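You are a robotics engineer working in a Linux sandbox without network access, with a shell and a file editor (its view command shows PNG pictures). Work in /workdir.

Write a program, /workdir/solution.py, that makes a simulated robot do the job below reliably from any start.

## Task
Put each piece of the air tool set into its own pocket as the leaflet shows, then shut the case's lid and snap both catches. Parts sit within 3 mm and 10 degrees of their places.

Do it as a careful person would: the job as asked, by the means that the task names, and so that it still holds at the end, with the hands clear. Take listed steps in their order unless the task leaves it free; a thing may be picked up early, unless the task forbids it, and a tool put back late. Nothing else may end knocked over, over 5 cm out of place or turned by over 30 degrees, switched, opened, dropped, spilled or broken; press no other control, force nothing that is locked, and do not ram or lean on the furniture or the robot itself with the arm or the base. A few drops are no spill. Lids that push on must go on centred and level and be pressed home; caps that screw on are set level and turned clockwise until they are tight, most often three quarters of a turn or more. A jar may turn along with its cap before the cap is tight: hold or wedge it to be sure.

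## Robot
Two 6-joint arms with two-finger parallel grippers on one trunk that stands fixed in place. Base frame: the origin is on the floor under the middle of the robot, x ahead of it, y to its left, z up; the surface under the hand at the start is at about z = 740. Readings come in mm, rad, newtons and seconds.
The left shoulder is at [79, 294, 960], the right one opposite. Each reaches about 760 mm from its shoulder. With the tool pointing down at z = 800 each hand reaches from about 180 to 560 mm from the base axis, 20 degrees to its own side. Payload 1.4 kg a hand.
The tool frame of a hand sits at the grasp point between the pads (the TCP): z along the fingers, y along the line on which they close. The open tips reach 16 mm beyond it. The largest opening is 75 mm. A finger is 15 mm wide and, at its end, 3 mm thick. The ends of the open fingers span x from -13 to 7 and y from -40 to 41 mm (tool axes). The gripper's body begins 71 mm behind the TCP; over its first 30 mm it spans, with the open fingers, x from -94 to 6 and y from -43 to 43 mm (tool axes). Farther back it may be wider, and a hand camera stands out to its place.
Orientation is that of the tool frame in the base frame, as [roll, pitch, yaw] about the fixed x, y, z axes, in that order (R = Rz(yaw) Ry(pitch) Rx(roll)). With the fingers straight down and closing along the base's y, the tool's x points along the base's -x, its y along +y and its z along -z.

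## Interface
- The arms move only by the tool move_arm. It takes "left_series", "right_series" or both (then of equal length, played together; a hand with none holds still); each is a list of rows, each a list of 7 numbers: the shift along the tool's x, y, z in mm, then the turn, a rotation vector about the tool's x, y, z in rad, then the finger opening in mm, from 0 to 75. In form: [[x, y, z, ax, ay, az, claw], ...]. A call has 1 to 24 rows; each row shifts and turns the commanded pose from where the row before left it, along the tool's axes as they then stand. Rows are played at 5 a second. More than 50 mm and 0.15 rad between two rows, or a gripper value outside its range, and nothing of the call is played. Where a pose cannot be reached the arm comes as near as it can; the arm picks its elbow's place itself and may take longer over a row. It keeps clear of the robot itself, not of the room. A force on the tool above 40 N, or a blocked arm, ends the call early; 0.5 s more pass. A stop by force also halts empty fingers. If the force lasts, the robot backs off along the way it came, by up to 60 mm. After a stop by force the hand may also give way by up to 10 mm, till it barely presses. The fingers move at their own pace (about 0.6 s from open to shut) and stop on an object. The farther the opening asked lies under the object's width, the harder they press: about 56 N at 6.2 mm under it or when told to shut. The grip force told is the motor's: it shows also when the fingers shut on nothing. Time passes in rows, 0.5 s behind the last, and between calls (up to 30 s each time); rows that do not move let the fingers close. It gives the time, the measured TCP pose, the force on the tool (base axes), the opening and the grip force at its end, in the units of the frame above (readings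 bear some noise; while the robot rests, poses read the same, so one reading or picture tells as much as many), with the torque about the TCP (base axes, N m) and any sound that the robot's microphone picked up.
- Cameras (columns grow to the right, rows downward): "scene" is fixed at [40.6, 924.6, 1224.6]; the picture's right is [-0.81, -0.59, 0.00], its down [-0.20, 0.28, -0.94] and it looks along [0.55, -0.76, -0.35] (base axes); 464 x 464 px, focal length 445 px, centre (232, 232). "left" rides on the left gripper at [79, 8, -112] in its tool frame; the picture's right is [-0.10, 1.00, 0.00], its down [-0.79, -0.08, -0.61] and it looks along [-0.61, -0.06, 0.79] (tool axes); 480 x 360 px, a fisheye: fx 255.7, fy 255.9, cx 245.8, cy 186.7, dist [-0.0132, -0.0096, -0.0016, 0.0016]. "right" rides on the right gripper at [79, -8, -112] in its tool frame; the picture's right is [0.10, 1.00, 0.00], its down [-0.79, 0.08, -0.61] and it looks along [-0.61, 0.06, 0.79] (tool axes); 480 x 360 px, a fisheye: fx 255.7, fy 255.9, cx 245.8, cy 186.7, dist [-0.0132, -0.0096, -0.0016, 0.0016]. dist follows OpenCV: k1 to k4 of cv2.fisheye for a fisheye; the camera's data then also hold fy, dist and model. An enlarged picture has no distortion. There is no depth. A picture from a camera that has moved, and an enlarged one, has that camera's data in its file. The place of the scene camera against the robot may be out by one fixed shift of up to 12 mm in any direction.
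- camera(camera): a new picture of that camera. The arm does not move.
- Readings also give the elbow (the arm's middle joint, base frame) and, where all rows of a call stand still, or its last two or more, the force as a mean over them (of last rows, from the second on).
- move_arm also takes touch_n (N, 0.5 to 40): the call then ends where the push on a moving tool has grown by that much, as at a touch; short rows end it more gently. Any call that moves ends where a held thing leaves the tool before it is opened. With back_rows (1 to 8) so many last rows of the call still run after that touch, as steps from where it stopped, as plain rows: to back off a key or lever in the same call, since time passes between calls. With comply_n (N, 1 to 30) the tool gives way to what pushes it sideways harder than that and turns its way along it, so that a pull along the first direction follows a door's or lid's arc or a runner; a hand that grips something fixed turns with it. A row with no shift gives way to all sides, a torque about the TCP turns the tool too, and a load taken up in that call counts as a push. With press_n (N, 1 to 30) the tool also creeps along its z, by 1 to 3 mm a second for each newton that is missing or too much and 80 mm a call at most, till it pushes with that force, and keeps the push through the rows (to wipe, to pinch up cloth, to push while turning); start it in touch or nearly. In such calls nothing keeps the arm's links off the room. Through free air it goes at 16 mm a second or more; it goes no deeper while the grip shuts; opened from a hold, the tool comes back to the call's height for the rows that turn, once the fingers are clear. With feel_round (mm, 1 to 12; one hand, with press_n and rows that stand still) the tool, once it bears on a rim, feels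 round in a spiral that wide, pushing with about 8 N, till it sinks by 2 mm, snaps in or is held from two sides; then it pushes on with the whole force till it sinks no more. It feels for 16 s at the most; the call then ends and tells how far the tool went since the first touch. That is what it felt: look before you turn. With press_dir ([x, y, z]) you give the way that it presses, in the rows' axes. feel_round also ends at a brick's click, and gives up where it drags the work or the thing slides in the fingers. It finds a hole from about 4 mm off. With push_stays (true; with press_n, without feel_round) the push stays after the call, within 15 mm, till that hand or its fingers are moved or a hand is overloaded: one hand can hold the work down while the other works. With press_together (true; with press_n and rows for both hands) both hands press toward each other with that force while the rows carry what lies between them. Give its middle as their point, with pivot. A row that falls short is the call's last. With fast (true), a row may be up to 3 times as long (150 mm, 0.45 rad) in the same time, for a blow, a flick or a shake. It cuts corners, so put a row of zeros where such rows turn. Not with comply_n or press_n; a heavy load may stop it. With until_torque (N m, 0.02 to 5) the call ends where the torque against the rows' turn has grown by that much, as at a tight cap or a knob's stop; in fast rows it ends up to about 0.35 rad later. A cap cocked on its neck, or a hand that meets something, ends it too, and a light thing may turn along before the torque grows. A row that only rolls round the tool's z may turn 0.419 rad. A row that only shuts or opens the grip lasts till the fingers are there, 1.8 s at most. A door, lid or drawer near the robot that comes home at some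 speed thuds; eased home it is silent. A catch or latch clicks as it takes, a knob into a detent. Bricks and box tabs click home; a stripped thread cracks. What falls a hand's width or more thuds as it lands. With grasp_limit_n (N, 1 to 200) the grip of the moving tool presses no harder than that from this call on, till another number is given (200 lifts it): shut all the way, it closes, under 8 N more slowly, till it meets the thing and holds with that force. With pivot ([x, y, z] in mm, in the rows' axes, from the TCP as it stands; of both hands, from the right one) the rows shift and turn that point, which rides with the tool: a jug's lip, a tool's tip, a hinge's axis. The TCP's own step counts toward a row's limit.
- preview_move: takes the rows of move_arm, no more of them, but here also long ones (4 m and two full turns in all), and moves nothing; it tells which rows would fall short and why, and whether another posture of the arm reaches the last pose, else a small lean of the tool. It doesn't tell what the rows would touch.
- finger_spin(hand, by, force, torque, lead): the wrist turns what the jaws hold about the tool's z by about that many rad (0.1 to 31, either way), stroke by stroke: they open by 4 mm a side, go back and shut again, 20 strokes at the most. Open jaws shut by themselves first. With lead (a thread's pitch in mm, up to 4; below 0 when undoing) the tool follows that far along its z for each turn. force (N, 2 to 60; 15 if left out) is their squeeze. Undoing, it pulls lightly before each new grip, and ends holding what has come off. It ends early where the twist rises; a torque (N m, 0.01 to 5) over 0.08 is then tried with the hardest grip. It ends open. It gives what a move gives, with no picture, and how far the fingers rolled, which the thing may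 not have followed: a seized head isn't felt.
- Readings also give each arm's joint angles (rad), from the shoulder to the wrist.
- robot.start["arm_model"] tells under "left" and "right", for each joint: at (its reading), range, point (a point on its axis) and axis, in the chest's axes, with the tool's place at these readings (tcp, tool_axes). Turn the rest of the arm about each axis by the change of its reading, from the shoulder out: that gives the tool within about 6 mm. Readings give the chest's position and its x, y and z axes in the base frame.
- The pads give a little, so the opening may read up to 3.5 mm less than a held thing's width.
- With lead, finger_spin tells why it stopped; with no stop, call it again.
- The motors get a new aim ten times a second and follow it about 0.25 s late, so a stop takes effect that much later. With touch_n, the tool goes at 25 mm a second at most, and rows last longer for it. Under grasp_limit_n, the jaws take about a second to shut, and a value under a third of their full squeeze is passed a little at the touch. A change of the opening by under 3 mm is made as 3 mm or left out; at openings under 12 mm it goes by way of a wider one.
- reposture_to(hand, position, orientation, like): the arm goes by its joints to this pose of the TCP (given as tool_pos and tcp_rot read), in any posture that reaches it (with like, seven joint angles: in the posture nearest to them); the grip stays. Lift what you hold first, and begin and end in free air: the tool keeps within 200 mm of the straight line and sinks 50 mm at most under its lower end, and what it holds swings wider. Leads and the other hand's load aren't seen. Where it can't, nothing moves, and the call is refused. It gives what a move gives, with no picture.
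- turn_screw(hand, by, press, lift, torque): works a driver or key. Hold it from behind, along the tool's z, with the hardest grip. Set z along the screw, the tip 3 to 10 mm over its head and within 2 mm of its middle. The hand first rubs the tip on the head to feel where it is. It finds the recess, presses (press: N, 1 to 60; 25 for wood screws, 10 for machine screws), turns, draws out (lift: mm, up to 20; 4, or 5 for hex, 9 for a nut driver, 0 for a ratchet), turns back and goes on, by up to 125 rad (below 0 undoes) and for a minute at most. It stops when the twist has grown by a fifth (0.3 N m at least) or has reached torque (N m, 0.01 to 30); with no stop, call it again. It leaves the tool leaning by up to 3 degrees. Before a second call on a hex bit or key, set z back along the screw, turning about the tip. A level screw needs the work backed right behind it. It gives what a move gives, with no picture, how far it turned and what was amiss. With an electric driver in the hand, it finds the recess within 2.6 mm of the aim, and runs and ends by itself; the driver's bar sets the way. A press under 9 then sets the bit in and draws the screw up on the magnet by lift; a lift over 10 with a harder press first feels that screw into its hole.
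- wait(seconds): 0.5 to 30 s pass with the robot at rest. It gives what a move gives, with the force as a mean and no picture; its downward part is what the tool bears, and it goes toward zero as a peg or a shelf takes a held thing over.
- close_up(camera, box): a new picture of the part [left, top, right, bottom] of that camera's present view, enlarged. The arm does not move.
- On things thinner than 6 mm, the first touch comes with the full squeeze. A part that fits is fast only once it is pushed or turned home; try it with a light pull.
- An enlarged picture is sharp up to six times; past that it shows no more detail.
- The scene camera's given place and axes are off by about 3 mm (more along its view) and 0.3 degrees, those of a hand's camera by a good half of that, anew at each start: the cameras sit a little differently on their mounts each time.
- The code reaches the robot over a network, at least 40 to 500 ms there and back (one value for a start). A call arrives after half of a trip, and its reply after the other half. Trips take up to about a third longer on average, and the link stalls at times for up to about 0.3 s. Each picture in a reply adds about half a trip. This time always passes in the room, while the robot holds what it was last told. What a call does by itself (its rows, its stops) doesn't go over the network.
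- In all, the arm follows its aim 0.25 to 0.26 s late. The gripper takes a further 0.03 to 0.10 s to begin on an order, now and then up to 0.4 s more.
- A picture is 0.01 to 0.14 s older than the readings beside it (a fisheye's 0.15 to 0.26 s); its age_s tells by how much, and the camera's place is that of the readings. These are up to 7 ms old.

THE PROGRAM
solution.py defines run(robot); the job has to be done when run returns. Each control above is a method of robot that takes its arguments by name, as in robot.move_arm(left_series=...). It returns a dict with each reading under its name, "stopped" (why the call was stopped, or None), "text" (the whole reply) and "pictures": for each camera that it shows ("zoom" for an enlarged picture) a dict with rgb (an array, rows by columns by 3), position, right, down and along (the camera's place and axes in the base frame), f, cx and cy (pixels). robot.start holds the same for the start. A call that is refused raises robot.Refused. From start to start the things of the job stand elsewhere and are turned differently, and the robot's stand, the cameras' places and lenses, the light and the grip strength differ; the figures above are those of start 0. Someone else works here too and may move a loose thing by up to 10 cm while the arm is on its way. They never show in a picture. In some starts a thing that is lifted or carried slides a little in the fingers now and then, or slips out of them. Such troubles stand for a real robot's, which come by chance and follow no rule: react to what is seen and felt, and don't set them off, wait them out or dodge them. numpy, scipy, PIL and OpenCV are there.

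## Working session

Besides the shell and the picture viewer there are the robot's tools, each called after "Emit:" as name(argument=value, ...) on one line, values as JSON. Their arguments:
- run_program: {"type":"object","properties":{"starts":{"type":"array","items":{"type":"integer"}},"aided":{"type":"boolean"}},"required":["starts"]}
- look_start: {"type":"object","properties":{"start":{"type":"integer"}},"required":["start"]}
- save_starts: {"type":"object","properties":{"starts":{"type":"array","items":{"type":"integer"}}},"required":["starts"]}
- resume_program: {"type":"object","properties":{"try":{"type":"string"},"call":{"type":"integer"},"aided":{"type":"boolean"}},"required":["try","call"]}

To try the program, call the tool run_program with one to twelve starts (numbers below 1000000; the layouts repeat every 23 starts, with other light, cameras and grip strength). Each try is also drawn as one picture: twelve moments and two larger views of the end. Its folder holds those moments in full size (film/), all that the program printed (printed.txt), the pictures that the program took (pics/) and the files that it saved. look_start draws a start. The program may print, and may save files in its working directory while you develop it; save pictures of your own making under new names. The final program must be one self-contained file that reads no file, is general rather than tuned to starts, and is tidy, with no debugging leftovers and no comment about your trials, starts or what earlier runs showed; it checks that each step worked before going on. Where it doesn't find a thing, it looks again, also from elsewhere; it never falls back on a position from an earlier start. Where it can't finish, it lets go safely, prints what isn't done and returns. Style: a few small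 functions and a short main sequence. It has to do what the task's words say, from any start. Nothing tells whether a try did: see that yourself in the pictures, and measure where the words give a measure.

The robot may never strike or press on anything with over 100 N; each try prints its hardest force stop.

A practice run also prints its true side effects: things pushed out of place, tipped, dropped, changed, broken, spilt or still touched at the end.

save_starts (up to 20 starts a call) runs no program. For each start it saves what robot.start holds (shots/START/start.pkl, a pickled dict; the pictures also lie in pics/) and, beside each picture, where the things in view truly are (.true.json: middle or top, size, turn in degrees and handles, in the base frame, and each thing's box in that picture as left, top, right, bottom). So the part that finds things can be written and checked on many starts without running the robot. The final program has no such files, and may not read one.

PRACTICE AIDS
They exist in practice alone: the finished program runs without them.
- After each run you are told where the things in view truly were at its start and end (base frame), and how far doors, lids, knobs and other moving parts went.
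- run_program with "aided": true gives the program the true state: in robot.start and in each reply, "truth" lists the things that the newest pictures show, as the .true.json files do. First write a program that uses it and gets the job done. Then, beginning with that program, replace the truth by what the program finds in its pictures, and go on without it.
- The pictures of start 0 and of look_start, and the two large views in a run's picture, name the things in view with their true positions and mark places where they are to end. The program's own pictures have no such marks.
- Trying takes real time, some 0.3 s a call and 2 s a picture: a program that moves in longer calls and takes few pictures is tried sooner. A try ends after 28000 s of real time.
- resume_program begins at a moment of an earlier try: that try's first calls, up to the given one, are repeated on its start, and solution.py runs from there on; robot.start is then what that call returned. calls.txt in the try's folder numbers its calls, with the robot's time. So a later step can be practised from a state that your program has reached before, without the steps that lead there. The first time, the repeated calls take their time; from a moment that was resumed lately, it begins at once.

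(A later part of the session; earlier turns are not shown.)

```bash
cd /workdir; cat src/a_base.py src/b_models.py
```

```text
"""Pack the air tool set into its case, shut the lid and snap both catches.

Lengths are in mm. A pose is a 4 x 4 matrix, in the base frame unless its use says otherwise.
"""
import contextlib
import itertools
import math
from dataclasses import dataclass, field, replace

import cv2
import numpy as np
from numpy.linalg import inv, norm
from scipy import fft
from scipy.ndimage import map_coordinates
from scipy.optimize import least_squares
from scipy.spatial import ConvexHull
from scipy.spatial.transform import Rotation

TABLE = 740.0
X, Y, Z = np.eye(3)


class Trouble(Exception):
    """A step did not go as planned."""


# ---------------------------------------------------------------- geometry

def pose(shift=(0, 0, 0), turn=(0, 0, 0)):
    """A pose from a shift and a rotation vector in radians."""
    angle = math.hypot(*turn)
    x, y, z = (float(part) / (angle or 1) for part in turn)
    c, s, k = math.cos(angle), math.sin(angle), 1 - math.cos(angle)
    return np.array([(x * x * k + c, x * y * k - z * s, x * z * k + y * s, shift[0]),
                     (x * y * k + z * s, y * y * k + c, y * z * k - x * s, shift[1]),
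                     (x * z * k - y * s, y * z * k + x * s, z * z * k + c, shift[2]), (0, 0, 0, 1)], float)


def turned(axis, degrees):
    return pose(turn=axis * math.radians(degrees))


def apply(T, points):
    return np.asarray(points, float) @ T[:3, :3].T + T[:3, 3]


def twist(T):
    """The shift and the rotation vector of a pose, as six numbers."""
    return np.r_[T[:3, 3], cv2.Rodrigues(T[:3, :3])[0].ravel()]


def blend(A, B, share):
    """The pose that share of the straight way from A to B."""
    step = twist(inv(A) @ B) * share
    return A @ pose(step[:3], step[3:])


def distance(A, B):
    return norm(A[:3, 3] - B[:3, 3])


def merit_of(entry):
    return entry[0]


def heading(T):
    return np.degrees(np.arctan2(T[1, 0], T[0, 0]))


def tilt(T):
    return np.degrees(np.arccos(np.clip(T[2, 2], -1, 1)))


def unit(vectors):
    return vectors / (norm(vectors, axis=-1, keepdims=True) + 1e-12)


def ramp(value, low, high):
    return np.clip((value - low) / (high - low), 0, 1)


def hand(point, yaw=0, pitch=0, roll=0):
    """A tool pose. Pitch 0 points the fingers down, a negative one tips them toward the yaw; roll tips the jaws."""
    return pose(point) @ turned(Z, yaw) @ turned(X, roll) @ turned(Y, 180 + pitch)


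def raised(T, height):
    return pose(Z * height) @ T


# ---------------------------------------------------------------- shapes of the gripper, the case and the parts

BLACK, BLUE, BRASS, GREY, HOLE, CHROME = range(6)     # chrome mirrors the table and has no outline to go by


def circle(radius, centre=(0, 0), sides=32, first=0, last=360):
    angles = np.radians(np.linspace(first, last, sides, endpoint=last - first < 360))
    return centre + radius * np.c_[np.cos(angles), np.sin(angles)]


def prism(outline, low, high):
    return np.array([(x, y, z) for x, y in outline for z in (low, high)])


def block(xs, ys, zs):
    return np.array(list(itertools.product(xs, ys, zs)), float)


def post(radius, low, high, top_radius=None, sides=32):
    """An upright cylinder or cone."""
    ends = (radius, low), (top_radius or radius, high)
    return np.array([(x, y, z) for r, z in ends for x, y in circle(r, sides=sides)])


def rod(radius, start, end, height, yaw=0):
    """A lying cylinder that runs outward along the yaw."""
    return apply(raised(turned(Z, yaw), height) @ turned(Y, 90), post(radius, start, end, sides=24))


def rounded(solid, radius):
    """A solid grown by a ball."""
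    points = (solid[:, None] + radius * unit(block(*[(-1, 0, 1)] * 3))).reshape(-1, 3)
    return points[ConvexHull(points).vertices]


def skin(solid, step):
    """Points spread over the surface of a convex solid."""
    points = []
    for corners in solid[ConvexHull(solid).simplices]:
        n = int(norm(corners - np.roll(corners, 1, 0), axis=1).max() / step) + 1
        points += [np.array([i, j, n - i - j]) @ corners / n for i in range(n + 1) for j in range(n + 1 - i)]
    points = np.array(points)
    return np.vstack([solid, points[np.unique(np.round(points / step), axis=0, return_index=True)[1]]])


class Shape:
    """A thing made of coloured convex solids."""

    def __init__(self, *pieces):
        self.colours = np.array([colour for colour, _ in pieces])
        self.solids = [solid for _, solid in pieces]
        self.points = np.vstack(self.solids)
        self.low, self.high = self.points.min(0), self.points.max(0)
        self.middle, self.radius = (self.low + self.high) / 2, norm(self.high - self.low) / 2
        planes = [np.unique(ConvexHull(solid).equations.round(4), axis=0) for solid in self.solids]
        self.planes = np.vstack(planes)
        self.firsts = np.cumsum([0] + [len(p) for p in planes[:-1]])

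    def apart(self, points):
        """Roughly how far the nearest of the points lies outside."""
        return np.maximum.reduceat(points @ self.planes[:, :3].T + self.planes[:, 3], self.firsts, axis=1).min()

    def cast(self, eye, targets):
        """The first solid on each ray (-1 for none) and its depth, which is 1 at the target."""
        along = (targets - eye) @ self.planes[:, :3].T + 1e-9
        cut = -(self.planes[:, :3] @ eye + self.planes[:, 3]) / along
        enter = np.maximum.reduceat(np.where(along < 0, cut, 0), self.firsts, axis=1)
        leave = np.minimum.reduceat(np.where(along > 0, cut, np.inf), self.firsts, axis=1)
        depth = np.where(enter < leave, enter, np.inf)
        return np.where(np.isfinite(depth.min(1)), depth.argmin(1), -1), depth.min(1)

    def edges(self, eye):
        """Points, tangents and outward normals of the outlines and colour borders that show from the eye."""
        sight = unit(self.middle - eye)
        across = np.linalg.svd(sight[None])[2][1:].T
        step = self.radius / 35
        points, tangents, normals, owners = [], [], [], []
        for index, solid in enumerate(self.solids):
            flat = (solid - eye) @ across / ((solid - eye) @ sight)[:, None] * norm(self.middle - eye)
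            loop = cv2.convexHull(flat.astype(np.float32), returnPoints=False).ravel()
            loop = np.r_[loop, loop[0]]
            run = np.r_[0, np.cumsum(norm(np.diff(flat[loop], axis=0), axis=1))]
            at = np.interp(np.arange(step / 2, run[-1], step), run, np.arange(len(loop)))
            a, b = solid[loop[at.astype(int)]], solid[loop[at.astype(int) + 1]]
            normal = unit(np.cross(b - a, a - eye))
            points.append(a + (b - a) * (at % 1)[:, None])
            tangents.append(unit(b - a))
            normals.append(normal * np.sign(np.sum(normal * (a - solid.mean(0)), 1))[:, None])
            owners.append(np.full(len(at), index))
        points, tangents, normals, owners = map(np.concatenate, (points, tangents, normals, owners))
        inside, outside = (self.cast(eye, points + normals * side)[0] for side in (-0.25, 0.5))
        shows = (inside == owners) & ((outside < 0) | (self.colours[outside] != self.colours[owners]))
        shows &= self.colours[owners] != CHROME
        return points[shows], tangents[shows], normals[shows]


# The gripper, in the tool frame. The finger is the one on the +y side, with the jaws shut.
FINGER = [np.vstack([block(xs, (0, thick), [z]) for xs, thick, z in levels]) for levels in (
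    (((-6.5, 4.7), 2.2, 16), ((-18.5, 5.3), 4, 4), ((-33, 5.5), 7, -12)),
    (((-33, 5.5), 7, -12), ((-55, 6), 17, -37)),
    (((-55, 6), 17, -37), ((-94, 6), 23.5, -52), ((-94, 6), 23.5, -71)))]
PALM = [block((-96, 6), (-43, 43), (-92, -71)), block((-96, -76), (-15, 15), (-110, -90)),
        block((-72, -16), (-28, 28), (-200, -90)), block((-16, 75), (-14, 14), (-129, -117)),
        apply(pose((79, 0, -112)) @ turned(Y, -37.7), block((-11, 11), (-21, 21), (-22, 0)))]
BULK = np.vstack([*PALM, FINGER[2] + Y * 30, -(FINGER[2] + Y * 30) * (-1, 1, -1)])
FINGER_SKIN = np.vstack([skin(solid, step) for solid, step in zip(FINGER, (4, 8, 12))])
PALM_SKIN = np.vstack([skin(solid, 14) for solid in PALM])
WRIST_SKIN = np.vstack([skin(solid, 25) for solid in (rod(31, 0, 93, -74), block((-40, 32), (-36, 36), (-45, 32)))])


def both_fingers(points, gap):
    return [(points + Y * gap / 2) * (1, side, 1) for side in (1, -1)]


# The case, in its own frame: the origin is the middle of the foam's top, x points to the hinge and y to the left.
FOAM_HEIGHT = 24.0
HINGE = pose((90.3, 0, 0))
LID_OPEN = 108.0
TAB, TAB_WIDTH = np.array([-192, 0, 15]), 50      # where the lid's tab is pinched, in the lid's frame
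CATCHES = [pose((-95.3, y, -15)) for y in (85, -85)]
FOAM_OUTLINES = [np.array(outline, float) for outline in (
    [(81.8, 138), (81.8, -138), (-81.7, -138), (-81.7, 138)],
    [(68.6, 108.9), (68.6, 63.2), (64.6, 63.2), (64.6, 0.4), (49, 0.4), (49, 63.2), (45, 63.2), (45, 68.7),
     (5.6, 80.3), (-8.6, 104.1), (-8.6, 127.2), (53.7, 113.5)],
    [(35.4, 66.2), (35.4, 16.3), (16.6, 16.3), (16.6, 31.8), (1.2, 31.8), (1.2, 50.7), (16.6, 50.7), (16.6, 66.2)],
    [(-8.3, 53.8), (-8.3, 19.3), (-27.2, 19.3), (-27.2, 34.9), (-42.6, 34.9), (-42.6, 53.8)],
    [(-20.2, 123.1), (-20.2, 73.3), (-39.1, 73.3), (-39.1, 123.1)],
    [(-51.4, 128.1), (-51.4, 17.3), (-71.7, 17.3), (-71.7, 128.1)],
    [*circle(26.2, (45.9, -37.8), 23, -164.6, 164.6), (-0.7, -30.8), (-0.7, -44.7)],
    circle(25.25, (45.8, -101.8)),
    *(circle(8.05, centre) for centre in ((-43.6, -1.8), (-24.6, -32.8), (-62.5, -32.8))),
    *(circle(12.75, (x, -71.85), 6) for x in (-11.7, -58.5)),
    *(circle(12.65, (x, -111.9)) for x in (-11.7, -58.5)))]

TRAY = Shape((BLACK, block((-88, 98), (-144, 144), (-FOAM_HEIGHT, 1))),
             *((BLACK, apply(catch, block((-33, 6), (-21, 21), (-9, 24)))) for catch in CATCHES))
LID = Shape((GREY, block((-177, 0), (-142, 142), (0, 36))))


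def foam_edges():
    """Points, tangents and normals along the foam's edges; the normals point into the foam."""
    rows = []
    for index, outline in enumerate(FOAM_OUTLINES):
        inward = np.sign(cv2.contourArea(outline.astype(np.float32), True)) * (-1 if index else 1)
        for a, b in zip(outline, np.roll(outline, -1, 0)):
            n, (tx, ty) = int(norm(b - a) / 2) + 1, unit(b - a)
            rows += [[(*(a + (b - a) * (i + 0.5) / n), 0), (tx, ty, 0), (-ty * inward, tx * inward, 0)]
                     for i in range(n)]
    return tuple(np.array(rows).transpose(1, 0, 2))


FOAM_EDGES = foam_edges()


def lid_frame(angle):
    """The lid in the case's frame; shut, it has the case's axes, with the origin on the hinge."""
    return HINGE @ turned(Y, angle)


class Kind:
    """A sort of part. Its frame has the case's axes once it is seated, and the origin level with its underside.

    seats are its places in the case, depth below the foam's top. It looks the same every period degrees (0 if round).
    falls are the turns after which it can rest and looks different; rolls tells that it is round about its y axis.
    """

    def __init__(self, name, seats, depth, period, grips, *pieces, falls=(), rolls=False):
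        self.name, self.period, self.grips, self.depth, self.rolls = name, period, grips, depth, rolls
        self.seats = [pose((*seat, -depth)) for seat in seats]
        self.shape = Shape(*pieces)
        self.radius = self.shape.radius
        self.yaw_step = min(20, 750 / self.radius)
        self.skin = np.vstack([skin(solid, 9)[::3] for solid in self.shape.solids])
        blocks = self.shape.solids if self.radius > 50 else [self.shape.points]
        self.boxes = [(solid.min(0), solid.max(0)) for solid in blocks]
        self.stances = [pose(), *falls]
        sizes = np.array([np.prod(np.sort(np.ptp(solid, axis=0))[1:]) for solid in self.shape.solids])
        self.areas = np.array([sizes[self.shape.colours == colour].sum() for colour in (BLACK, BLUE, BRASS)])

    def resting(self, turn):
        """The pose of the turned part with its middle above the origin and its underside level with it."""
        T = turn @ pose(-self.shape.middle)
        return raised(T, -apply(T, self.shape.points)[:, 2].min())


def flats(spot, angles, width, cost=0, spare=13):
    """Grips across parallel sides, each as (frame, width, opening, cost).

    The frame lies between the fingertips with x along the closing line. Skewed ones serve where no other does.
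    """
    return [(pose(spot) @ turned(Z, angle + skew), width, width + spare, cost + abs(skew) * 0.5)
            for angle in angles for skew in (0, -11, 11, -22, 22)[:5 if width < 25 else 3]]


def all_round(height, width, cost=0):
    return [(pose(Z * height) @ turned(Z, angle), width, width + 13, cost) for angle in range(0, 180, 10)]


def connector(*yaws):
    pieces = [(BLACK, rounded(block((-4.4, 4.4), (-4.4, 4.4), (3.85, 12.65)), 3.5))]
    for yaw in yaws:
        pieces += [(BLACK, rod(8.2, 5.5, 20.8, 8.25, yaw)), (BLUE, rod(7.95, 20.8, 24, 8.25, yaw)),
                   (HOLE, rod(3.75, 24, 24.05, 8.25, yaw))]
    return pieces


ON_SIDE, UPSIDE_DOWN = turned(X, 90), turned(X, 180)

# In the leaflet's order.
KINDS = [
    Kind('straight connector', [(-29.65, 98.2)], 5.2, 180,
         flats((0, 0, 6.5), [0], 16.4) + flats((0, 0, 7), [90], 48)
         + flats((0, 13, 5), [0], 16.4, 3) + flats((0, -13, 5), [0], 16.4, 3), *connector(90, -90), rolls=True),
    Kind('elbow connector', [(-17.75, 44.2)], 5.2, 360,
         flats((-8, 0, 7), [0], 32) + flats((0, -8, 7), [90], 32)
         + flats((0, -19, 5), [0], 16.4, 3) + flats((-19, 0, 5), [90], 16.4, 3), *connector(-90, 180)),
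    Kind('tee connector', [(26, 41.25)], 5.2, 360,
         flats((-8, 0, 7), [0], 32) + flats((0, 0, 7), [90], 48) + flats((-19, 0, 5), [90], 16.4, 3)
         + flats((0, -19, 5), [0], 16.4, 3) + flats((0, 19, 5), [0], 16.4, 3), *connector(90, -90, 180)),
    Kind('tire chuck', [(-61.55, 72.7)], 6, 360,
         flats((0, 0, 5.7), [0], 12) + flats((0, 18, 5.7), [0], 12, 3) + flats((0, -18, 5.7), [0], 12, 3),
         (BRASS, rod(9.1, 39.8, 54.2, 9, 90)), (CHROME, rod(6, -36.8, 39.8, 9, 90)),
         (BLACK, rod(9.1, 36.8, 54.2, 9, -90)), rolls=True),
    Kind('blow gun', [(56.8, 64.2)], 9, 360,
         flats((-29, 41.7, 9), [75.7], 21.7, spare=9)
         + flats((0, -21, 3.7), [0], 7.8, 1.5)[:1] + flats((0, -29, 3.7), [0], 7.8, 3)[:3],
         (BLUE, rounded(block((-6.9, 6.9), (3.5, 39.1), (3.5, 18.5)), 3.5)),
         (BLUE, rounded(prism([(-59.3, 42.1), (-59.3, 56.4), (0, 26), (0, 42.2)], 3.5, 18.5), 3.5)),
         (BLACK, prism([(-49.3, 17), (-48.3, 21.6), (-10.5, 5.1), (-10.5, 13.6)], 4.1, 17.9)),
         (GREY, rod(6.8, 0, 10.1, 11, -90)), (GREY, rod(3.9, 10.1, 50.3, 11, -90)),
         (GREY, np.vstack([rod(5.35, 50.3, 58.3, 11, -90), rod(2.8, 58.3, 61.8, 11, -90)])),
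         falls=[turned(Y, 90), UPSIDE_DOWN]),
    Kind('steel nipple', [(-24.6, -32.8), (-62.5, -32.8), (-43.6, -1.8)], 10, 60,
         flats((0, 0, 11), [30, 90, 150], 16.4) + all_round(28, 10.7, 5),
         (GREY, post(7.15, 0, 11.1)), (GREY, post(9.5, 11.1, 20.7, sides=6)), (GREY, post(6, 20.7, 26.6)),
         (GREY, post(4, 26.6, 41)), (GREY, np.vstack([post(5.35, 33.1, 34.5), post(4, 31.3, 36.3)])),
         (BLACK, post(2.3, 41, 41.05)), falls=[ON_SIDE]),
    Kind('tape roll', [(45.8, -101.8)], 6, 0, all_round(9, 48) + all_round(12, 48, 4),
         (BRASS, post(24, 0, 1.3)), (GREY, post(22, 1.3, 16.7)), (BRASS, post(24, 16.7, 18)),
         (HOLE, post(12.4, 18, 18.05)), falls=[ON_SIDE]),
    Kind('dial gauge', [(45.9, -37.8)], 9.5, 360, all_round(11, 50) + all_round(16, 50, 3),
         (BLACK, np.vstack([post(25, 1, 22.8), post(24.1, 0, 24)])), (GREY, post(21.85, 24, 24.05)),
         (BRASS, block((-36, -24.5), (-5.75, 5.75), (3.5, 15))), (BRASS, rod(4.9, 36, 46.3, 9.2, 180)),
         falls=[ON_SIDE @ turned(Z, 26), ON_SIDE @ turned(Z, 154), UPSIDE_DOWN]),
    Kind('hex reducer', [(-11.7, -71.85), (-58.5, -71.85)], 7, 60,
         flats((0, 0, 7), [30, 90, 150], 20.6) + all_round(20, 13.2, 2),
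         (BRASS, np.vstack([post(11.95, 0.9, 15.6, sides=6), post(10.75, 0, 16.8, sides=6)])),
         (BRASS, post(6.6, 15.6, 30)), (BLACK, post(3.85, 30, 30.05)), falls=[ON_SIDE, UPSIDE_DOWN]),
    Kind('quick coupler', [(-11.7, -111.9), (-58.5, -111.9)], 15.5, 0, all_round(22, 25.4) + all_round(31, 25.4, 3),
         (BRASS, post(11.35, 0, 20)), (GREY, np.vstack([post(12.7, 20, 40), post(10.5, 43, 44)])),
         (HOLE, post(5.9, 44, 44.05)), falls=[ON_SIDE, UPSIDE_DOWN])]


@dataclass(eq=False)
class Part:
    kind: Kind
    pose: np.ndarray
    seat: np.ndarray = None     # its pose in the case's frame, once it is packed

    @property
    def middle(self):
        return apply(self.pose, self.kind.shape.middle)

    @property
    def lean(self):
        """0 the right way up, 90 on its side and 180 upside down."""
        return 90 * round(tilt(self.pose) / 90)

    @property
    def stands(self):
        """Whether it is the right way up on the table."""
        return tilt(self.pose) < 3 and abs(self.pose[2, 3] - TABLE) < 2
```

```bash
cd /workdir; cat src/j_main.py src/i_lid.py
```

```text
# ---------------------------------------------------------------- the job

def put_away(site, arm, way):
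    """Put the load down at the end of a way, or of the next best one that the grip allows."""
    part = arm.load
    for way, margin in itertools.product(WAYS[WAYS.index(way):], (0.5, -2)):
        option = chooser(site, part, way)(replace(arm.grasp, hold=inv(arm.grip), margin=margin), np.inf)
        if option and way == POCKET:
            insert(site, arm, option[1])
            arm.jaws(75)
            return confirm(site, arm, part)
        if option:
            return set_down(site, arm, option[1])
    raise Trouble(f'no place to put the {part.kind.name} down')


def transfer(site, parts, ways):
    """Move one of the parts along the best of the ways that any can take. Gives whether there was such a way."""
    for way, part in itertools.product(ways, parts):
        grasp = best_grasp(site, part, way)
        if grasp:
            if fetch(site, part, grasp):
                put_away(site, grasp.arm, way)
            return True
    return False


def within_reach(site, part):
    return any(can_take(site, part, grasp) for _, grasp in grasps(site, part))


def fetch_from_behind(site, part):
    """With the lid lowered by one hand, let the other bring out a part and all others that the lid is in the way of.

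    Gives whether that helps.
    """
    holders = lid_arms(site)[::-1 if site.stalls % 2 else 1]
    for (angle, draw), way, holder in itertools.product(((15, 0), (2, 0), (2, 20), (2, 35)), WAYS[1:], holders):
        trial = replace(site, case=site.case @ pose(X * -draw), lid=angle, holder=holder)
        if can_draw(site, holder, draw) and best_grasp(trial, part, way):
            blocked = [part] + [other for other in site.loose if other is not part and not within_reach(site, other)]
            take_lid(site, holder)
            swing_lid(site, angle)
            if draw:
                draw_case(site, draw)
            for other in blocked * 2:
                if other in site.loose:
                    transfer(site, [other], [way])
            open_lid(site)
            relocate_case(site, holder)
            return True
    return False


def peek(site):
    take_lid(site, lid_arms(site)[0])
    swing_lid(site, 15)
    look_behind(site, site.other(site.holder))
    open_lid(site)


def search(site, kind):
    """Look for a missing part: round where it last was, then standing anywhere, then lying anywhere."""
    missing, tiles = site.missing(kind), block((300, 480, 660), range(-540, 541, 180), [TABLE + 10])
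    steps = [lambda: survey(site, -150), lambda: peek(site), lambda: survey(site, 100), lambda: hunt(site, kind, tiles)]
    lost = [part for part in site.handled if part.kind is kind and part not in site.loose + site.packed]
    if lost:
        last = np.array([*lost[-1].middle[:2], site.floor(lost[-1].middle) + 8])
        foam = apply(site.case, block((-55, 0, 55), (-105, -35, 35, 105), [8]))
        near, foam = (sorted(points, key=lambda point: norm(point - last)) for points in (tiles, foam))
        steps = [lambda: inspect(site, kind, last), lambda: hunt(site, kind, [last, *near[:4]]),
                 lambda: any(inspect(site, kind, spot) for spot in foam if norm(spot - last) < 200),
                 lambda: hunt(site, kind, near[4:9]), *steps]
    for step in steps:
        step()
        if site.missing(kind) < missing:
            site.handled = [part for part in site.handled if part not in lost[-1:]]
            return
    raise Trouble(f'the {kind.name} was not found')


def advance(site, kind):
    """Bring a part of the kind into its pocket, or one step nearer to it."""
    if site.missing(kind):
        return search(site, kind)
    parts = [part for part in site.loose if part.kind is kind]
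    parts = [part for part in parts if not part.stands] or parts
    part = parts[0]
    crowd = [other for other in site.loose
             if other is not part and norm(other.middle - part.middle) < kind.radius + other.kind.radius + 25]
    if not (transfer(site, parts, WAYS) or part.stands and fetch_from_behind(site, part)
            or transfer(site, crowd, WAYS[1:])):
        inward = unit((site.nearest_arm(part.middle).base - part.middle) * (1, 1, 0))
        part.pose = pose(6 * inward) @ part.pose        # from close by it may look nearer


def pack(site, kind):
    for _ in range(6 + 4 * len(kind.seats)):
        if site.counts()[kind]:
            advance(site, kind)
    if site.counts()[kind]:
        raise Trouble(f'the {kind.name} cannot be brought to its pocket')


def pack_again(site):
    """Look at every pocket, and put right what has come out of place."""
    review(site)
    for kind in KINDS:
        pack(site, kind)


def recover(site):
    """Get the hands clear and empty, the case's place known and, while there is more to pack, the lid open."""
    if site.holder and site.holder.gap < TAB_WIDTH - 6:
        leave_lid(site)
        site.lid = LID_OPEN
    for arm in site.free_arms():
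        if arm.tool[2, 3] < TABLE + 120:
            arm.line(raised(arm.tool, 50), 8)
    if not site.holder:
        relocate_case(site, min(site.arms, key=lambda arm: distance(arm.tool, site.case)))
    for arm in site.arms:
        if arm.load:
            put_away(site, arm, WAYS[1])
    if not site.holder and not site.lid and any(site.counts().values()):
        take_lid(site, lid_arms(site)[0])
    if site.holder:
        open_lid(site)


def insist(site, step, *args):
    """Do a step, trying again after trouble. Gives whether it is done."""
    for attempt in range(7):
        try:
            if attempt and site.home is not None:
                recover(site)
            step(site, *args)
            return True
        except Trouble as trouble:
            print(f'Setback: {trouble}.')
    return False


def withdraw(site):
    """Let go of everything and take the hands away, as far as that can be done."""
    with contextlib.suppress(Trouble):
        if site.holder or any(arm.load for arm in site.arms):
            recover(site)
    for arm in site.arms:
        with contextlib.suppress(Trouble):
            if arm.load:
                arm.line(raised(arm.tool, TABLE - arm.tool[2, 3]), 5, touch_n=15)
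                release(arm)
            if arm is site.holder:
                leave_lid(site)
            if site.case is not None:
                park(site, arm)


def run(robot):
    site = Site([Arm(robot, side) for side in ('left', 'right')])
    steps = [('find the case', calibrate), ('find the parts', survey),
             *((f'pack the {kind.name}', pack, kind) for kind in KINDS),
             ('check the pockets', pack_again), ('shut the lid', shut_lid),
             *((f'snap the {arm.side} catch', snap, arm, catch) for arm, catch in zip(site.arms, CATCHES))]
    while steps and insist(site, *steps[0][1:]):
        del steps[0]
    withdraw(site)
    print('Not done: ' + ', '.join(step[0] for step in steps) if steps else 'The case is packed, shut and snapped.')

# ---------------------------------------------------------------- the lid and its catches

TAB_PINCH = 12      # newtons, light enough for the tab to pivot


def lid_strain(site, arm):
    """How awkward it is for an arm to swing the lid by its tab; infinite where it cannot."""
    room = min(arm.room(arm.inverse(site.tab_pose(angle))) for angle in np.linspace(0, LID_OPEN, 10))
    return 1 / room if room > 0.02 else np.inf


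def lid_arms(site):
    return sorted(site.arms, key=lambda arm: lid_strain(site, arm))


def take_lid(site, arm):
    arm.opening = 75
    relocate_case(site, arm)
    T = site.tab_pose(site.lid)
    travel(site, arm, T @ pose(Z * -35))
    arm.line(T, 6)
    arm.jaws(0, grasp_limit_n=TAB_PINCH)
    if abs(arm.gap - TAB_WIDTH) > 4:
        arm.jaws(75)
        arm.line(T @ pose(Z * -35), 8)
        raise Trouble('the jaws missed the tab of the lid')
    site.holder = arm


def swing_lid(site, angle, pace=12):
    arm, angles = site.holder, np.linspace(site.lid, angle, 15)
    park(site, site.other(arm))
    stopped = arm.follow([arm.inverse(site.tab_pose(a)) for a in angles[1:]], pace, still=1)
    site.lid = max(min(angles, key=lambda a: distance(site.tab_pose(a), arm.tool)) if stopped else angle, 0)
    check(stopped)


def draw_case(site, way):
    """Slide the case toward the robot by the tab of its lowered lid."""
    site.holder.jaws(0, grasp_limit_n=40)
    site.move_case(site.case @ pose(X * -way))
    check(site.holder.line(site.tab_pose(site.lid), 4, still=1, grasp_limit_n=40))
    site.holder.jaws(0, grasp_limit_n=TAB_PINCH)


def can_draw(site, arm, way):
    """Whether an arm can still work the lid with the case drawn that far, and nothing lies in the way."""
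    drawn, cases = site.case @ pose(X * -way), [site.case @ pose(X * -step) for step in range(way, 0, -10)]
    free = all(TRAY.apart(apply(inv(case) @ part.pose, part.kind.skin)) > 3 for case in cases for part in site.loose)
    return not way or free and distance(drawn, site.home) < 40 and lid_strain(replace(site, case=drawn), arm) < np.inf


def leave_lid(site):
    arm, site.holder = site.holder, None
    arm.jaws(75)
    arm.line(arm.tool @ pose(Z * -35) if site.lid else pose((-10, 0, 45)) @ arm.tool, 8)


def open_lid(site):
    swing_lid(site, LID_OPEN)
    leave_lid(site)


def shut_lid(site):
    if site.lid:
        take_lid(site, lid_arms(site)[0])
        swing_lid(site, 8)
        swing_lid(site, -2.5, 2.5)
        leave_lid(site)


def snap(site, arm, catch):
    """Push a catch's lever up and home with the flat of the shut fingers."""
    shut_lid(site)
    relocate_case(site, arm)
    if site.lid:
        raise Trouble('the lid is not shut')
    fingers = turned(Y, -np.interp(site.case[0, 3], (410, 460), (28, 38))) @ hand((0, 0, 0), -90 * arm.sign)
    at = lambda x, z: site.case @ catch @ pose((x, 0, z)) @ fingers @ pose((1, 0, -16))
    arm.jaws(0)
    travel(site, arm, at(-45, 40))
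    arm.lower(at(-45, 7))
    arm.follow([arm.inverse(at(x, z)) for x, z in ((-28, 8), (-17, 14), (-4, 21))], 4, still=2)
    for _ in range(4):
        if not arm.clicked:
            arm.nudge(4 * site.case[:3, 0])
    snapped = arm.clicked
    arm.line(at(-30, 55), 8)
    arm.opening = 75
    if not snapped:
        raise Trouble('a catch did not click')
```

```bash
cd /workdir; cat src/d_arm.py src/e_plan.py
```

```text
# ---------------------------------------------------------------- arms

JOINT_RANGE = np.array([(-2.5, 2.9), (-1.45, 1.97), (0.42, 2.95), (-1.45, 1.45), (0.15, 3.0), (-1.98, 1.98)])
SAG = np.radians([0, 0.7, 0.5, 6, -4, 0])                       # bend of each joint per unit of gravity_load
BACKLASH = np.radians([0.155, 0.05, 0.02, 0.03, 0.05, 0.05])    # half the play between a motor and its link
DRAG = np.radians([0.36, 0.6, 0.45, 0.32, 0.26, 0.3])           # how far a moving link trails its command
LEVER = np.array([450, 450, 350, 240, 170, 70])                 # mm that a joint moves the load per radian
WRIST = np.array([-44, 0, -166.3])                              # where the last two axes meet, in the tool frame


def gravity_load(q):
    forearm = q[1] + q[2] - np.pi / 2
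    wrist = 0.153 * math.cos(forearm + q[3])
    elbow = wrist + 0.456 * math.cos(forearm) + 0.112 * math.sin(forearm)
    return np.array([0, elbow + 0.828 * math.sin(q[1]), elbow, wrist, -0.078 * math.cos(q[4]), 0])


def camera_pose(picture):
    axes = np.c_[picture['right'], picture['down'], picture['along']]
    return pose(picture['position'], Rotation.from_matrix(axes).as_rotvec())


class Arm:
    """One arm with its gripper and camera. Joint angles q are true ones; only the motors' are read and commanded."""

    def __init__(self, robot, side):
        self.robot, self.side, self.sign = robot, side, 1 if side == 'left' else -1
        self.base = np.array([60, 300 * self.sign, 960.0])
        self.lens = robot.start['pictures'][side]
        self.given_mount = inv(self.read_pose(robot.start)) @ camera_pose(self.lens)
        self.errors = np.zeros(12)      # of the joints' zeros and of the camera's mount
        self.motors = self.inverse(self.read_pose(robot.start))
        self.command = self.motors.copy()
        self.play = np.zeros(6)
        self.gap, self.opening = robot.start[side + '_finger_gap'], 75.0
        self.load = None                # the part in the jaws
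        self.grip = None                # its pose in the tool frame
        self.grasp = None               # how it was taken
        self.sinks = 1.0                # how much too deep the fingers tend to go down on a part
        self.clicked = False            # whether the last move made a catch click

    def call(self, control, **arguments):
        try:
            return getattr(self.robot, control)(**arguments)
        except self.robot.Refused as refusal:
            raise Trouble(f'the robot refused a call: {refusal}') from refusal

    def read_pose(self, reply):
        return pose(reply[self.side + '_tool_pos'],
                    Rotation.from_euler('xyz', reply[self.side + '_tcp_rot']).as_rotvec())

    def frames(self, q):
        """Frames of the elbow, the wrist and the tool."""
        shoulder = pose(self.base, Z * -self.sign * q[0]) @ pose(X * 20, Y * q[1])
        elbow = shoulder @ pose(Z * 264, Y * (q[2] - np.pi / 2))
        wrist = elbow @ pose((245, 0, 60), Y * (q[3] - np.pi / 2))
        flange = wrist @ pose(Z * -74, X * self.sign * (q[4] - np.pi / 2)) @ pose(turn=Z * self.sign * q[5])
        return elbow, wrist, flange @ turned(Y, 180) @ pose(-WRIST)

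    def forward(self, q):
        return self.frames(q)[2]

    def inverse(self, T):
        """The joint angles of a tool pose, whatever their ranges; the arm is stretched where it falls short."""
        x, y, z = (apply(T, WRIST) - self.base).tolist()
        azimuth = math.atan2(y, x)
        R = (pose(turn=(0, 0, -azimuth)) @ T).tolist()
        pitch, roll, spin = math.atan2(-R[0][2], -R[2][2]), math.asin(R[1][2]), math.atan2(-R[1][0], R[1][1])
        out, up = math.hypot(x, y) - 20 + 74 * math.sin(pitch), z + 74 * math.cos(pitch)
        upper, lower = 264, math.hypot(245, 60)
        bend = math.acos(min(max((out ** 2 + up ** 2 - upper ** 2 - lower ** 2) / (2 * upper * lower), -1), 1))
        shoulder = math.atan2(out, up) - math.atan2(lower * math.sin(bend), upper + lower * math.cos(bend))
        elbow = bend + math.atan2(60, 245)
        return np.array([-self.sign * azimuth, shoulder, elbow, pitch + math.pi - shoulder - elbow,
                         math.pi / 2 + self.sign * roll, self.sign * spin])

    def motors_for(self, q):
        return q - self.errors[:6] - SAG * gravity_load(q)

    def room(self, q):
        """The least angle that any joint has left before its stop or the arm's full stretch."""
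        motors = self.motors_for(q)
        return min(*(motors - JOINT_RANGE[:, 0]), *(JOINT_RANGE[:, 1] - motors), q[2] - JOINT_RANGE[2, 0])

    @property
    def bent(self):
        """The joint angles but for the errors of their zeros."""
        return self.motors + self.play + SAG * gravity_load(self.motors + self.errors[:6])

    @property
    def q(self):
        return self.bent + self.errors[:6]

    @property
    def tool(self):
        return self.forward(self.q)

    @property
    def mount(self):
        return self.given_mount @ pose(self.errors[6:9], self.errors[9:])

    def run(self, commands, still=0, **options):
        """Play commanded motor angles, one a row. Gives why the move stopped early, or None."""
        rows = []
        for a, b in itertools.pairwise(map(self.forward, (self.command, *commands))):
            count = int(max(norm(twist(inv(a) @ b).reshape(2, 3), axis=1) / (48, 0.14))) + 1
            rows += [twist(inv(blend(a, b, i / count)) @ blend(a, b, (i + 1) / count)) for i in range(count)]
        stretched = still and commands and commands[-1][2] < 0.72        # there the elbow is slow to come to rest
        rows += [np.zeros(6)] * (still + 5 if stretched else still)
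        self.clicked = False
        for first in range(0, len(rows), 24):
            series = [[*map(float, row), float(self.opening)] for row in rows[first:first + 24]]
            reply = self.call('move_arm', **{self.side + '_series': series}, **options)
            stopped = reply['stopped'] or ('out of reach' in reply['text'] and 'a pose is out of reach')
            self.clicked |= 'click' in str(reply.get('heard'))
            if stopped:
                break
        before, self.motors = self.motors, self.inverse(self.read_pose(reply))
        self.gap = reply[self.side + '_finger_gap']
        self.play = np.clip(self.play - (self.motors - before), -BACKLASH, BACKLASH)
        self.command = self.motors.copy() if stopped else [self.command, *commands][-1]
        if self.load and (self.gap < max(self.grasp.width - 7, 3) or 'left the tool' in str(stopped)):
            part, self.load = self.load, None
            part.pose = self.tool @ self.grip
            raise Trouble(f'the {part.kind.name} slipped out of the jaws')
        return stopped

    def follow(self, path, pace=35, **options):
        """Go through joint angles with a gentle start and end, in rows of at most pace mm that lead the friction."""
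        path = [self.q, *path]
        fine = np.vstack([np.linspace(a, b, 8, endpoint=False) for a, b in zip(path, path[1:])] + path[-1:])
        steps = np.array([twist(inv(a) @ b) for a, b in itertools.pairwise(map(self.forward, fine))])
        run = np.r_[0, np.cumsum(np.maximum(norm(steps[:, :3], axis=1), norm(steps[:, 3:], axis=1) * 320) / pace)]
        rows = np.arange(int(run[-1]) + 3)
        marks = np.cumsum(np.minimum(np.minimum(rows, rows[::-1]) + 1, 3))
        commands, last, lead = [], path[0], self.command - self.motors_for(path[0])
        for q in np.array([np.interp(marks * run[-1] / marks[-1], run, joint) for joint in fine.T]).T:
            last, lead = q, np.clip(lead + 3 * (q - last), -DRAG, DRAG)
            commands.append(self.motors_for(q) + lead)
        return self.run(commands, **options)

    def line(self, T, pace=15, **options):
        """Move the tool straight to a pose."""
        n = int(distance(self.tool, T) / 15) + 1
        return self.follow([self.inverse(blend(self.tool, T, (i + 1) / n)) for i in range(n)], pace, **options)

    def lower(self, T, **options):
        """Come down slowly onto a pose; where the readings then show a miss, rise and aim off by it."""
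        aim = T
        for _ in range(3):
            stopped = self.follow([self.inverse(raised(aim, 10)), self.inverse(aim)], 2.2, still=1, **options)
            if stopped or distance(self.tool, T) < 2:
                break
            aim = pose(0.8 * (T - self.tool)[:3, 3]) @ aim
        return stopped

    def nudge(self, shift):
        """Shift the command rather than the aim, so that small steps add up until the friction gives."""
        return self.run([self.command + self.inverse(pose(shift) @ self.tool) - self.q], still=2)

    def jaws(self, opening, **options):
        self.opening = float(np.clip(opening, 0, 75))
        return self.run([], still=3, **options)

    def screens(self):
        """The gripper and its load, as things that block the camera's view."""
        solids = PALM[:1] + [finger for solid in FINGER for finger in both_fingers(solid, self.gap)]
        screens = [(Shape(*((BLACK, solid) for solid in solids)), self.tool)]
        return screens + ([(self.load.kind.shape, self.tool @ self.grip)] if self.load else [])

    def look(self, point=None, radius=0):
        """A picture: of the whole view, or enlarged round a point."""
        camera = self.tool @ self.mount
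        if point is None:
            return View(self.call('camera', camera=self.side)['pictures'][self.side], camera, self.screens())
        whole = View(self.lens, camera)
        half = np.clip(self.lens['f'] * np.arctan2(radius, norm(point - whole.eye)), 30, 150)
        middle = np.clip(whole.project(point), half, whole.size - half)
        box = [int(v) for v in np.r_[middle - half, middle + half]]
        return View(self.call('close_up', camera=self.side, box=box)['pictures']['zoom'], camera, self.screens())


# ---------------------------------------------------------------- the workplace, and ways through it

CHANCE = np.random.default_rng(0)
BODY = [((-200, -400, 0), (166, 400, 850)), ((-200, -400, 0), (30, 400, 1100)),
        ((-200, 225, 0), (125, 375, 1020)), ((-200, -375, 0), (125, -225, 1020))]


@dataclass
class Site:
    """What is known of the workplace."""
    arms: list
    case: np.ndarray = None
    home: np.ndarray = None     # where the case stood at first
    lid: float = LID_OPEN
    holder: Arm = None      # the arm that holds the lid
    loose: list = field(default_factory=list)
    packed: list = field(default_factory=list)
    handled: list = field(default_factory=list)     # their last poses tell where to look for a missing one
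    standing: list = field(default_factory=list)    # spots where the table is known to bear
    stalls: int = 0         # how often a part was gone for since the last one was packed

    def whim(self):
        """A random cost, which grows while the work makes no headway so that other ways get tried."""
        return np.clip(self.stalls - 2, 0, 4) * CHANCE.uniform(-1, 1)

    def other(self, arm):
        return self.arms[arm is self.arms[0]]

    def free_arms(self):
        return [arm for arm in self.arms if arm is not self.holder]

    def nearest_arm(self, point):
        return min(self.free_arms(), key=lambda arm: norm(arm.base - point))

    def counts(self):
        """How many of each kind are still to lie about."""
        taken = [part.kind for part in self.packed + [arm.load for arm in self.arms] if part]
        return {kind: len(kind.seats) - taken.count(kind) for kind in KINDS}

    def missing(self, kind):
        return self.counts()[kind] - sum(part.kind is kind for part in self.loose)

    def free_seats(self, kind):
        taken = [part.seat for part in self.packed if part.kind is kind]
        return [seat for seat in kind.seats if all(distance(seat, other) > 9 for other in taken)]

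    def floor(self, point):
        """The height of the table or the foam below a point."""
        x, y, _ = apply(inv(self.case), point)
        return self.case[2, 3] if -90 < x < 100 and abs(y) < 146 else TABLE

    def move_case(self, case):
        self.case = case
        for part in self.packed:
            part.pose = case @ part.seat

    def tab_pose(self, angle):
        """The tool pose that pinches the ends of the lid's tab, so that it can pivot between the pads."""
        shut = np.interp(self.case[0, 3], (410, 490), (-20, -50))       # steeper where the robot's body is near
        pitch = np.interp(angle, (0, 15, 70, LID_OPEN), (shut, shut - 8, -70, -78))
        return hand(apply(self.case @ lid_frame(angle), TAB), heading(self.case), pitch) @ pose((1, 0, -11))

    def boxes(self, arm, skip=()):
        """What the arm has to keep off, as (inverse pose, middle, half size). skip may hold parts, 'table' and 'idle arm'."""
        near = arm.inverse(hand((320, 100 * arm.sign, 790), 0, -35))
        body = arm.forward(near) @ inv(arm.forward(arm.motors_for(near)))    # the robot guards it by its readings
        lid, other = self.case @ lid_frame(self.lid), self.other(arm)
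        boxes = [*((body, *box) for box in BODY), (self.case, (-87, -142, -FOAM_HEIGHT), (96, 142, 0)),
                 (lid, LID.low, LID.high), (lid, (-199, -26, 11), (-177, 26, 19))]
        boxes += [(self.case @ catch, *box) for catch in CATCHES
                  for box in (((-33, -16, 0), (0, 16, 24)), ((-6, -21, -9), (6, 21, 6)))]
        if 'table' not in skip:
            boxes += [(pose(), (-999, -999, 0), (1999, 999, TABLE))]
        if 'idle arm' not in skip or other is self.holder:
            elbow, wrist, tool = other.frames(other.inverse(self.tab_pose(self.lid)) if other is self.holder else other.q)
            boxes += [(elbow, (-60, -50, -50), (290, 50, 105)), (wrist, (-50, -45, -115), (100, 45, 45)),
                      (tool, (-100, -55, -200), (105, 55, -60)), (tool, (-60, -50, -60), (8, 50, 16))]
        for part in self.loose + self.packed:
            if part not in skip:
                boxes += [(part.pose, *box) for box in part.kind.boxes]
        frames, lows, highs = map(np.array, zip(*boxes))
        return inv(frames), (lows + highs) / 2, (highs - lows) / 2


def gap_to(boxes, points, radii=0):
    """The least distance from balls to boxes; below zero where they overlap."""
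    frames, middles, halves = boxes
    centre = (points.min(0) + points.max(0)) / 2
    rough = np.max(abs(frames[:, :3, :3] @ centre + frames[:, :3, 3] - middles) - halves, 1)
    least, reach = 99.0, np.max(norm(points - centre, axis=1) + radii)
    for i in np.argsort(rough):
        if rough[i] - reach < least:
            out = abs(apply(frames[i], points) - middles[i]) - halves[i]
            least = min(least, np.min(norm(np.maximum(out, 0), axis=1) + np.minimum(out.max(1), 0) - radii))
    return least


def clearance(arm, q, boxes, gap, load=None):
    """Room round the arm and its load (points in the tool frame), with more asked for the bulky links."""
    elbow, wrist, tool = arm.frames(q)
    forearm = apply(elbow, [(x, 0, 60) for x in range(40, 250, 40)])
    upper_arm, all_but_body = np.linspace(arm.base, elbow[:3, 3], 6), [column[len(BODY):] for column in boxes]
    room = min(gap_to(boxes, apply(tool, np.vstack(both_fingers(FINGER_SKIN, gap)))), gap_to(boxes, forearm, 48),
               gap_to(all_but_body, upper_arm, np.array([55] * 5 + [68])),
               gap_to(boxes, apply(tool, PALM_SKIN), 3), gap_to(boxes, apply(wrist, WRIST_SKIN), 6))
    return room if load is None else min(room, gap_to(boxes, apply(tool, load)))


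def stride(a, b):
    return norm((a - b) * LEVER)


def sidestep(arm, q, toward, chance):
    """Random joint angles near a posture, mostly above it and nearer to the shoulder and to another posture."""
    T, size = arm.forward(q), chance.uniform(15, 110)
    shift = size * (0.8 * Z + 0.3 * unit(arm.base - T[:3, 3]) + chance.normal(0, 0.45, 3))
    q = arm.inverse(pose(shift) @ T @ pose(turn=chance.normal(0, size / 1500, 3)))
    return np.clip(q + (toward - q) * chance.uniform() ** 4 / 2, JOINT_RANGE[:, 0] + 0.1, JOINT_RANGE[:, 1] - 0.1)


def route(site, arm, goal, margin):
    """A free way to joint angles, or None. The room kept grows from what each end has up to the margin."""
    boxes, chance = site.boxes(arm), np.random.default_rng(0)
    load = apply(arm.grip, arm.load.kind.skin) if arm.load else None
    room = lambda q: clearance(arm, q, boxes, max(arm.gap, arm.opening), load)
    ends = [(q, room(q) - 1) for q in (arm.q, goal)]
    safe = lambda q: room(q) >= min(margin, *(spare + margin / 250 * stride(q, end) for end, spare in ends))
    free = lambda a, b: all(map(safe, chance.permutation(np.linspace(a, b, int(stride(a, b) / margin) + 3))))
    trees, way = ([[arm.q]], [[goal]]), [arm.q, goal]
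    for count in range(0 if free(*way) else 500):
        tree, other = trees[count % 2], trees[1 - count % 2]
        branch = tree[int(len(tree) * chance.uniform() ** 0.7)]
        q = sidestep(arm, branch[-1], other[0][0], chance)
        if free(branch[-1], q):
            tree.append(branch + [q])
            nearest = sorted(other, key=lambda twig: stride(twig[-1], q) + chance.uniform(0, 200))[0]
            if free(q, nearest[-1]):
                way = (tree[-1] + nearest[::-1])[::-1 if count % 2 else 1]
                break
        way = None
    for skip in (3, 2, 1, 1) if way else ():
        for i in range(len(way) - skip - 2, -1, -1):
            if i + skip + 1 < len(way) and free(way[i], way[i + skip + 1]):
                del way[i + 1:i + skip + 1]
    return way and way[1:]


def check(stopped):
    if stopped:
        raise Trouble(f'an arm was stopped: {stopped}')


def park_pose(arm):
    return hand((190, 500 * arm.sign, 1000), 50 * arm.sign, -12)


def park(site, arm):
    if arm is not site.holder and distance(arm.tool, park_pose(arm)) > 60:
        travel(site, arm, park_pose(arm), park_other=False)


def travel(site, arm, T, park_other=True):
    """Take the tool to a pose through free air, with the other arm out of the way."""
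    if park_other:
        park(site, site.other(arm))
    for margin, pace in ((25, 35), (10, 15)):
        path = route(site, arm, arm.inverse(T), margin)
        if path:
            check(arm.follow(path, pace, still=1))
            arm.command = arm.command + 0.25 * (arm.q - path[-1])       # the command is never read, only inferred
            return
    raise Trouble(f'no free way for the {arm.side} arm')


def viewpoint(arm, point, yaw, pitch, range_):
    """A tool pose from which the camera sees a point at that range, clear of the fingers."""
    T = hand((0, 0, 0), yaw, pitch)
    return pose(point - apply(T, arm.mount[:3, 3] + range_ * unit(np.array([-0.3, 0, 1])))) @ T


def can_stand(site, arm, T, margin):
    q = arm.inverse(T)
    return arm.room(q) > 0.06 and clearance(arm, q, site.boxes(arm, ['idle arm']), 75) > margin


def face(site, arm, point, turn, pitch, range_):
    """Go to look at a point, as nearly as can be from that turn round it. Gives whether there is such a place."""
    turns = *np.linspace(turn, 0, 4), 25, -25, 50, -50
    for margin, turn, lean, more in itertools.product((30, 12), turns, (0, 8, 16, 30), (0, 60, 120)):
        T = viewpoint(arm, point, azimuth(arm, point) + turn * arm.sign, pitch - lean, range_ + more)
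        if can_stand(site, arm, T, margin):
            travel(site, arm, T)
            return True
    return False


def azimuth(arm, point):
    return np.degrees(np.arctan2(point[1] - arm.base[1], point[0] - arm.base[0]))


# ---------------------------------------------------------------- finding the case and calibrating on it

def search_case(site):
    """Look for the case from where the hands are, then from other places."""
    for spot in (None, (450, 0), (450, 200), (450, -200)):
        for arm in site.arms:
            if spot:
                arm.follow([arm.inverse(hand((300, spot[1] / 2 + 220 * arm.sign, 1040), -25 * arm.sign, -15))])
            view = arm.look()
            rough = spot_case(view, pose((480, 0, TABLE + FOAM_HEIGHT)), (220, 280), range(-24, 25, 4),
                              (0.88, 0.94, 1, 1.06, 1.12))
            case, met = fit_case(view, rough, (12, 8, 5, 3, 2, 1.5, 1))
            if met > 0.7:
                return levelled(case)
    raise Trouble('the case was not found')


def relocate_case(site, arm):
    """Look at the case from above and note where it now stands and whether its lid is open."""
    for turn, pitch, range_ in ((0, -10, 360), (30, -20, 420), (-20, 0, 320)):
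        middle = site.case[:3, 3]
        for radius, reach in ((165, 15), (300, 130)) if face(site, arm, middle, turn, pitch, range_) else ():
            view = arm.look(middle, radius)
            rough = spot_case(view, site.case, (reach, reach), range(-reach // 12 * 3, reach // 4 + 3, 3), [1])
            view.screens += [(part.kind.shape, rough @ part.seat) for part in site.packed]
            case, met = fit_case(view, rough, (6, 4, 2, 1, 0.7))
            lid = LID_OPEN if met > 0.35 and foam_brightness(view, case) > 1.05 else 0
            if met > (0.65 if lid else 0.35):
                site.lid = lid
                return site.move_case(levelled(case))
    raise Trouble('the case was not found again')


def levelled(case):
    return pose((*case[:2, 3], TABLE + FOAM_HEIGHT)) @ turned(Z, heading(case))


def solve_errors(site, sightings):
    """Fit both arms' errors and the case's place to sightings: (arm, its bent angles, its camera in the case).

    Gives the sightings that agree with the fit.
    """
    spread = np.tile(np.r_[np.radians([2] * 6), 1.2, 1.2, 3, np.radians([0.25] * 3)], 2)
    first = site.case

    def misses(x):
        site.arms[0].errors, site.arms[1].errors = (x[:24] * spread).reshape(2, 12)
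        site.case = first @ pose((x[24], x[25], 0), Z * x[26] / 100)
        steps = [twist(inv(arm.forward(bent + arm.errors[:6])) @ site.case @ camera @ inv(arm.mount))
                 for arm, bent, camera in sightings]
        return np.r_[np.ravel(np.array(steps) * (2, 2, 2, 450, 450, 450)), x[:24], x[24:] / 30]

    start = np.r_[np.ravel([arm.errors for arm in site.arms]) / spread, 0, 0, 0]
    left = misses(least_squares(misses, start, loss='soft_l1', f_scale=2, max_nfev=15).x)
    return [sighting for sighting, miss in zip(sightings, left[:-27].reshape(-1, 6)) if norm(miss) < 15]


def calibrate(site):
    """Find the case, and learn from views of it in many postures where the hands and cameras truly are."""
    site.case, sightings = search_case(site), []
    for arm in site.arms:
        seen = len(sightings)
        for turn, pitch, range_, aside in ((0, -10, 360, 0), (50, -15, 300, 40), (75, 5, 260, -40), (15, -40, 330, -70),
                                           (0, 10, 230, 80), (-45, 0, 250, -50), (-70, -15, 300, 60),
                                           (-20, -35, 250, 0), (25, -15, 210, -60), (0, -25, 440, 0)):
            middle = apply(site.case, (-20, aside * arm.sign, 0))
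            stands = (viewpoint(arm, middle, azimuth(arm, middle) + turn * arm.sign * share, pitch - lean, range_)
                      for share in (1, 0.7, 0.4) for lean in (0, 15, 30))
            T = next((T for T in stands if can_stand(site, arm, T, 45)), None)
            if T is None:
                continue
            travel(site, arm, T)
            view = arm.look(site.case[:3, 3], 165)
            rough = spot_case(view, site.case, (50, 50), (-6, -3, 0, 3, 6), (0.94, 1, 1.06))
            case, met = fit_case(view, rough, (8, 5, 3, 2, 1, 0.7))
            if met > 0.7:
                sightings.append((arm, arm.bent, inv(case) @ view.camera))
                solve_errors(site, sightings)
        if len(sightings) - seen < 4:
            raise Trouble(f'the {arm.side} hand could not be calibrated')
    solve_errors(site, solve_errors(site, sightings))
    site.home = site.case
```

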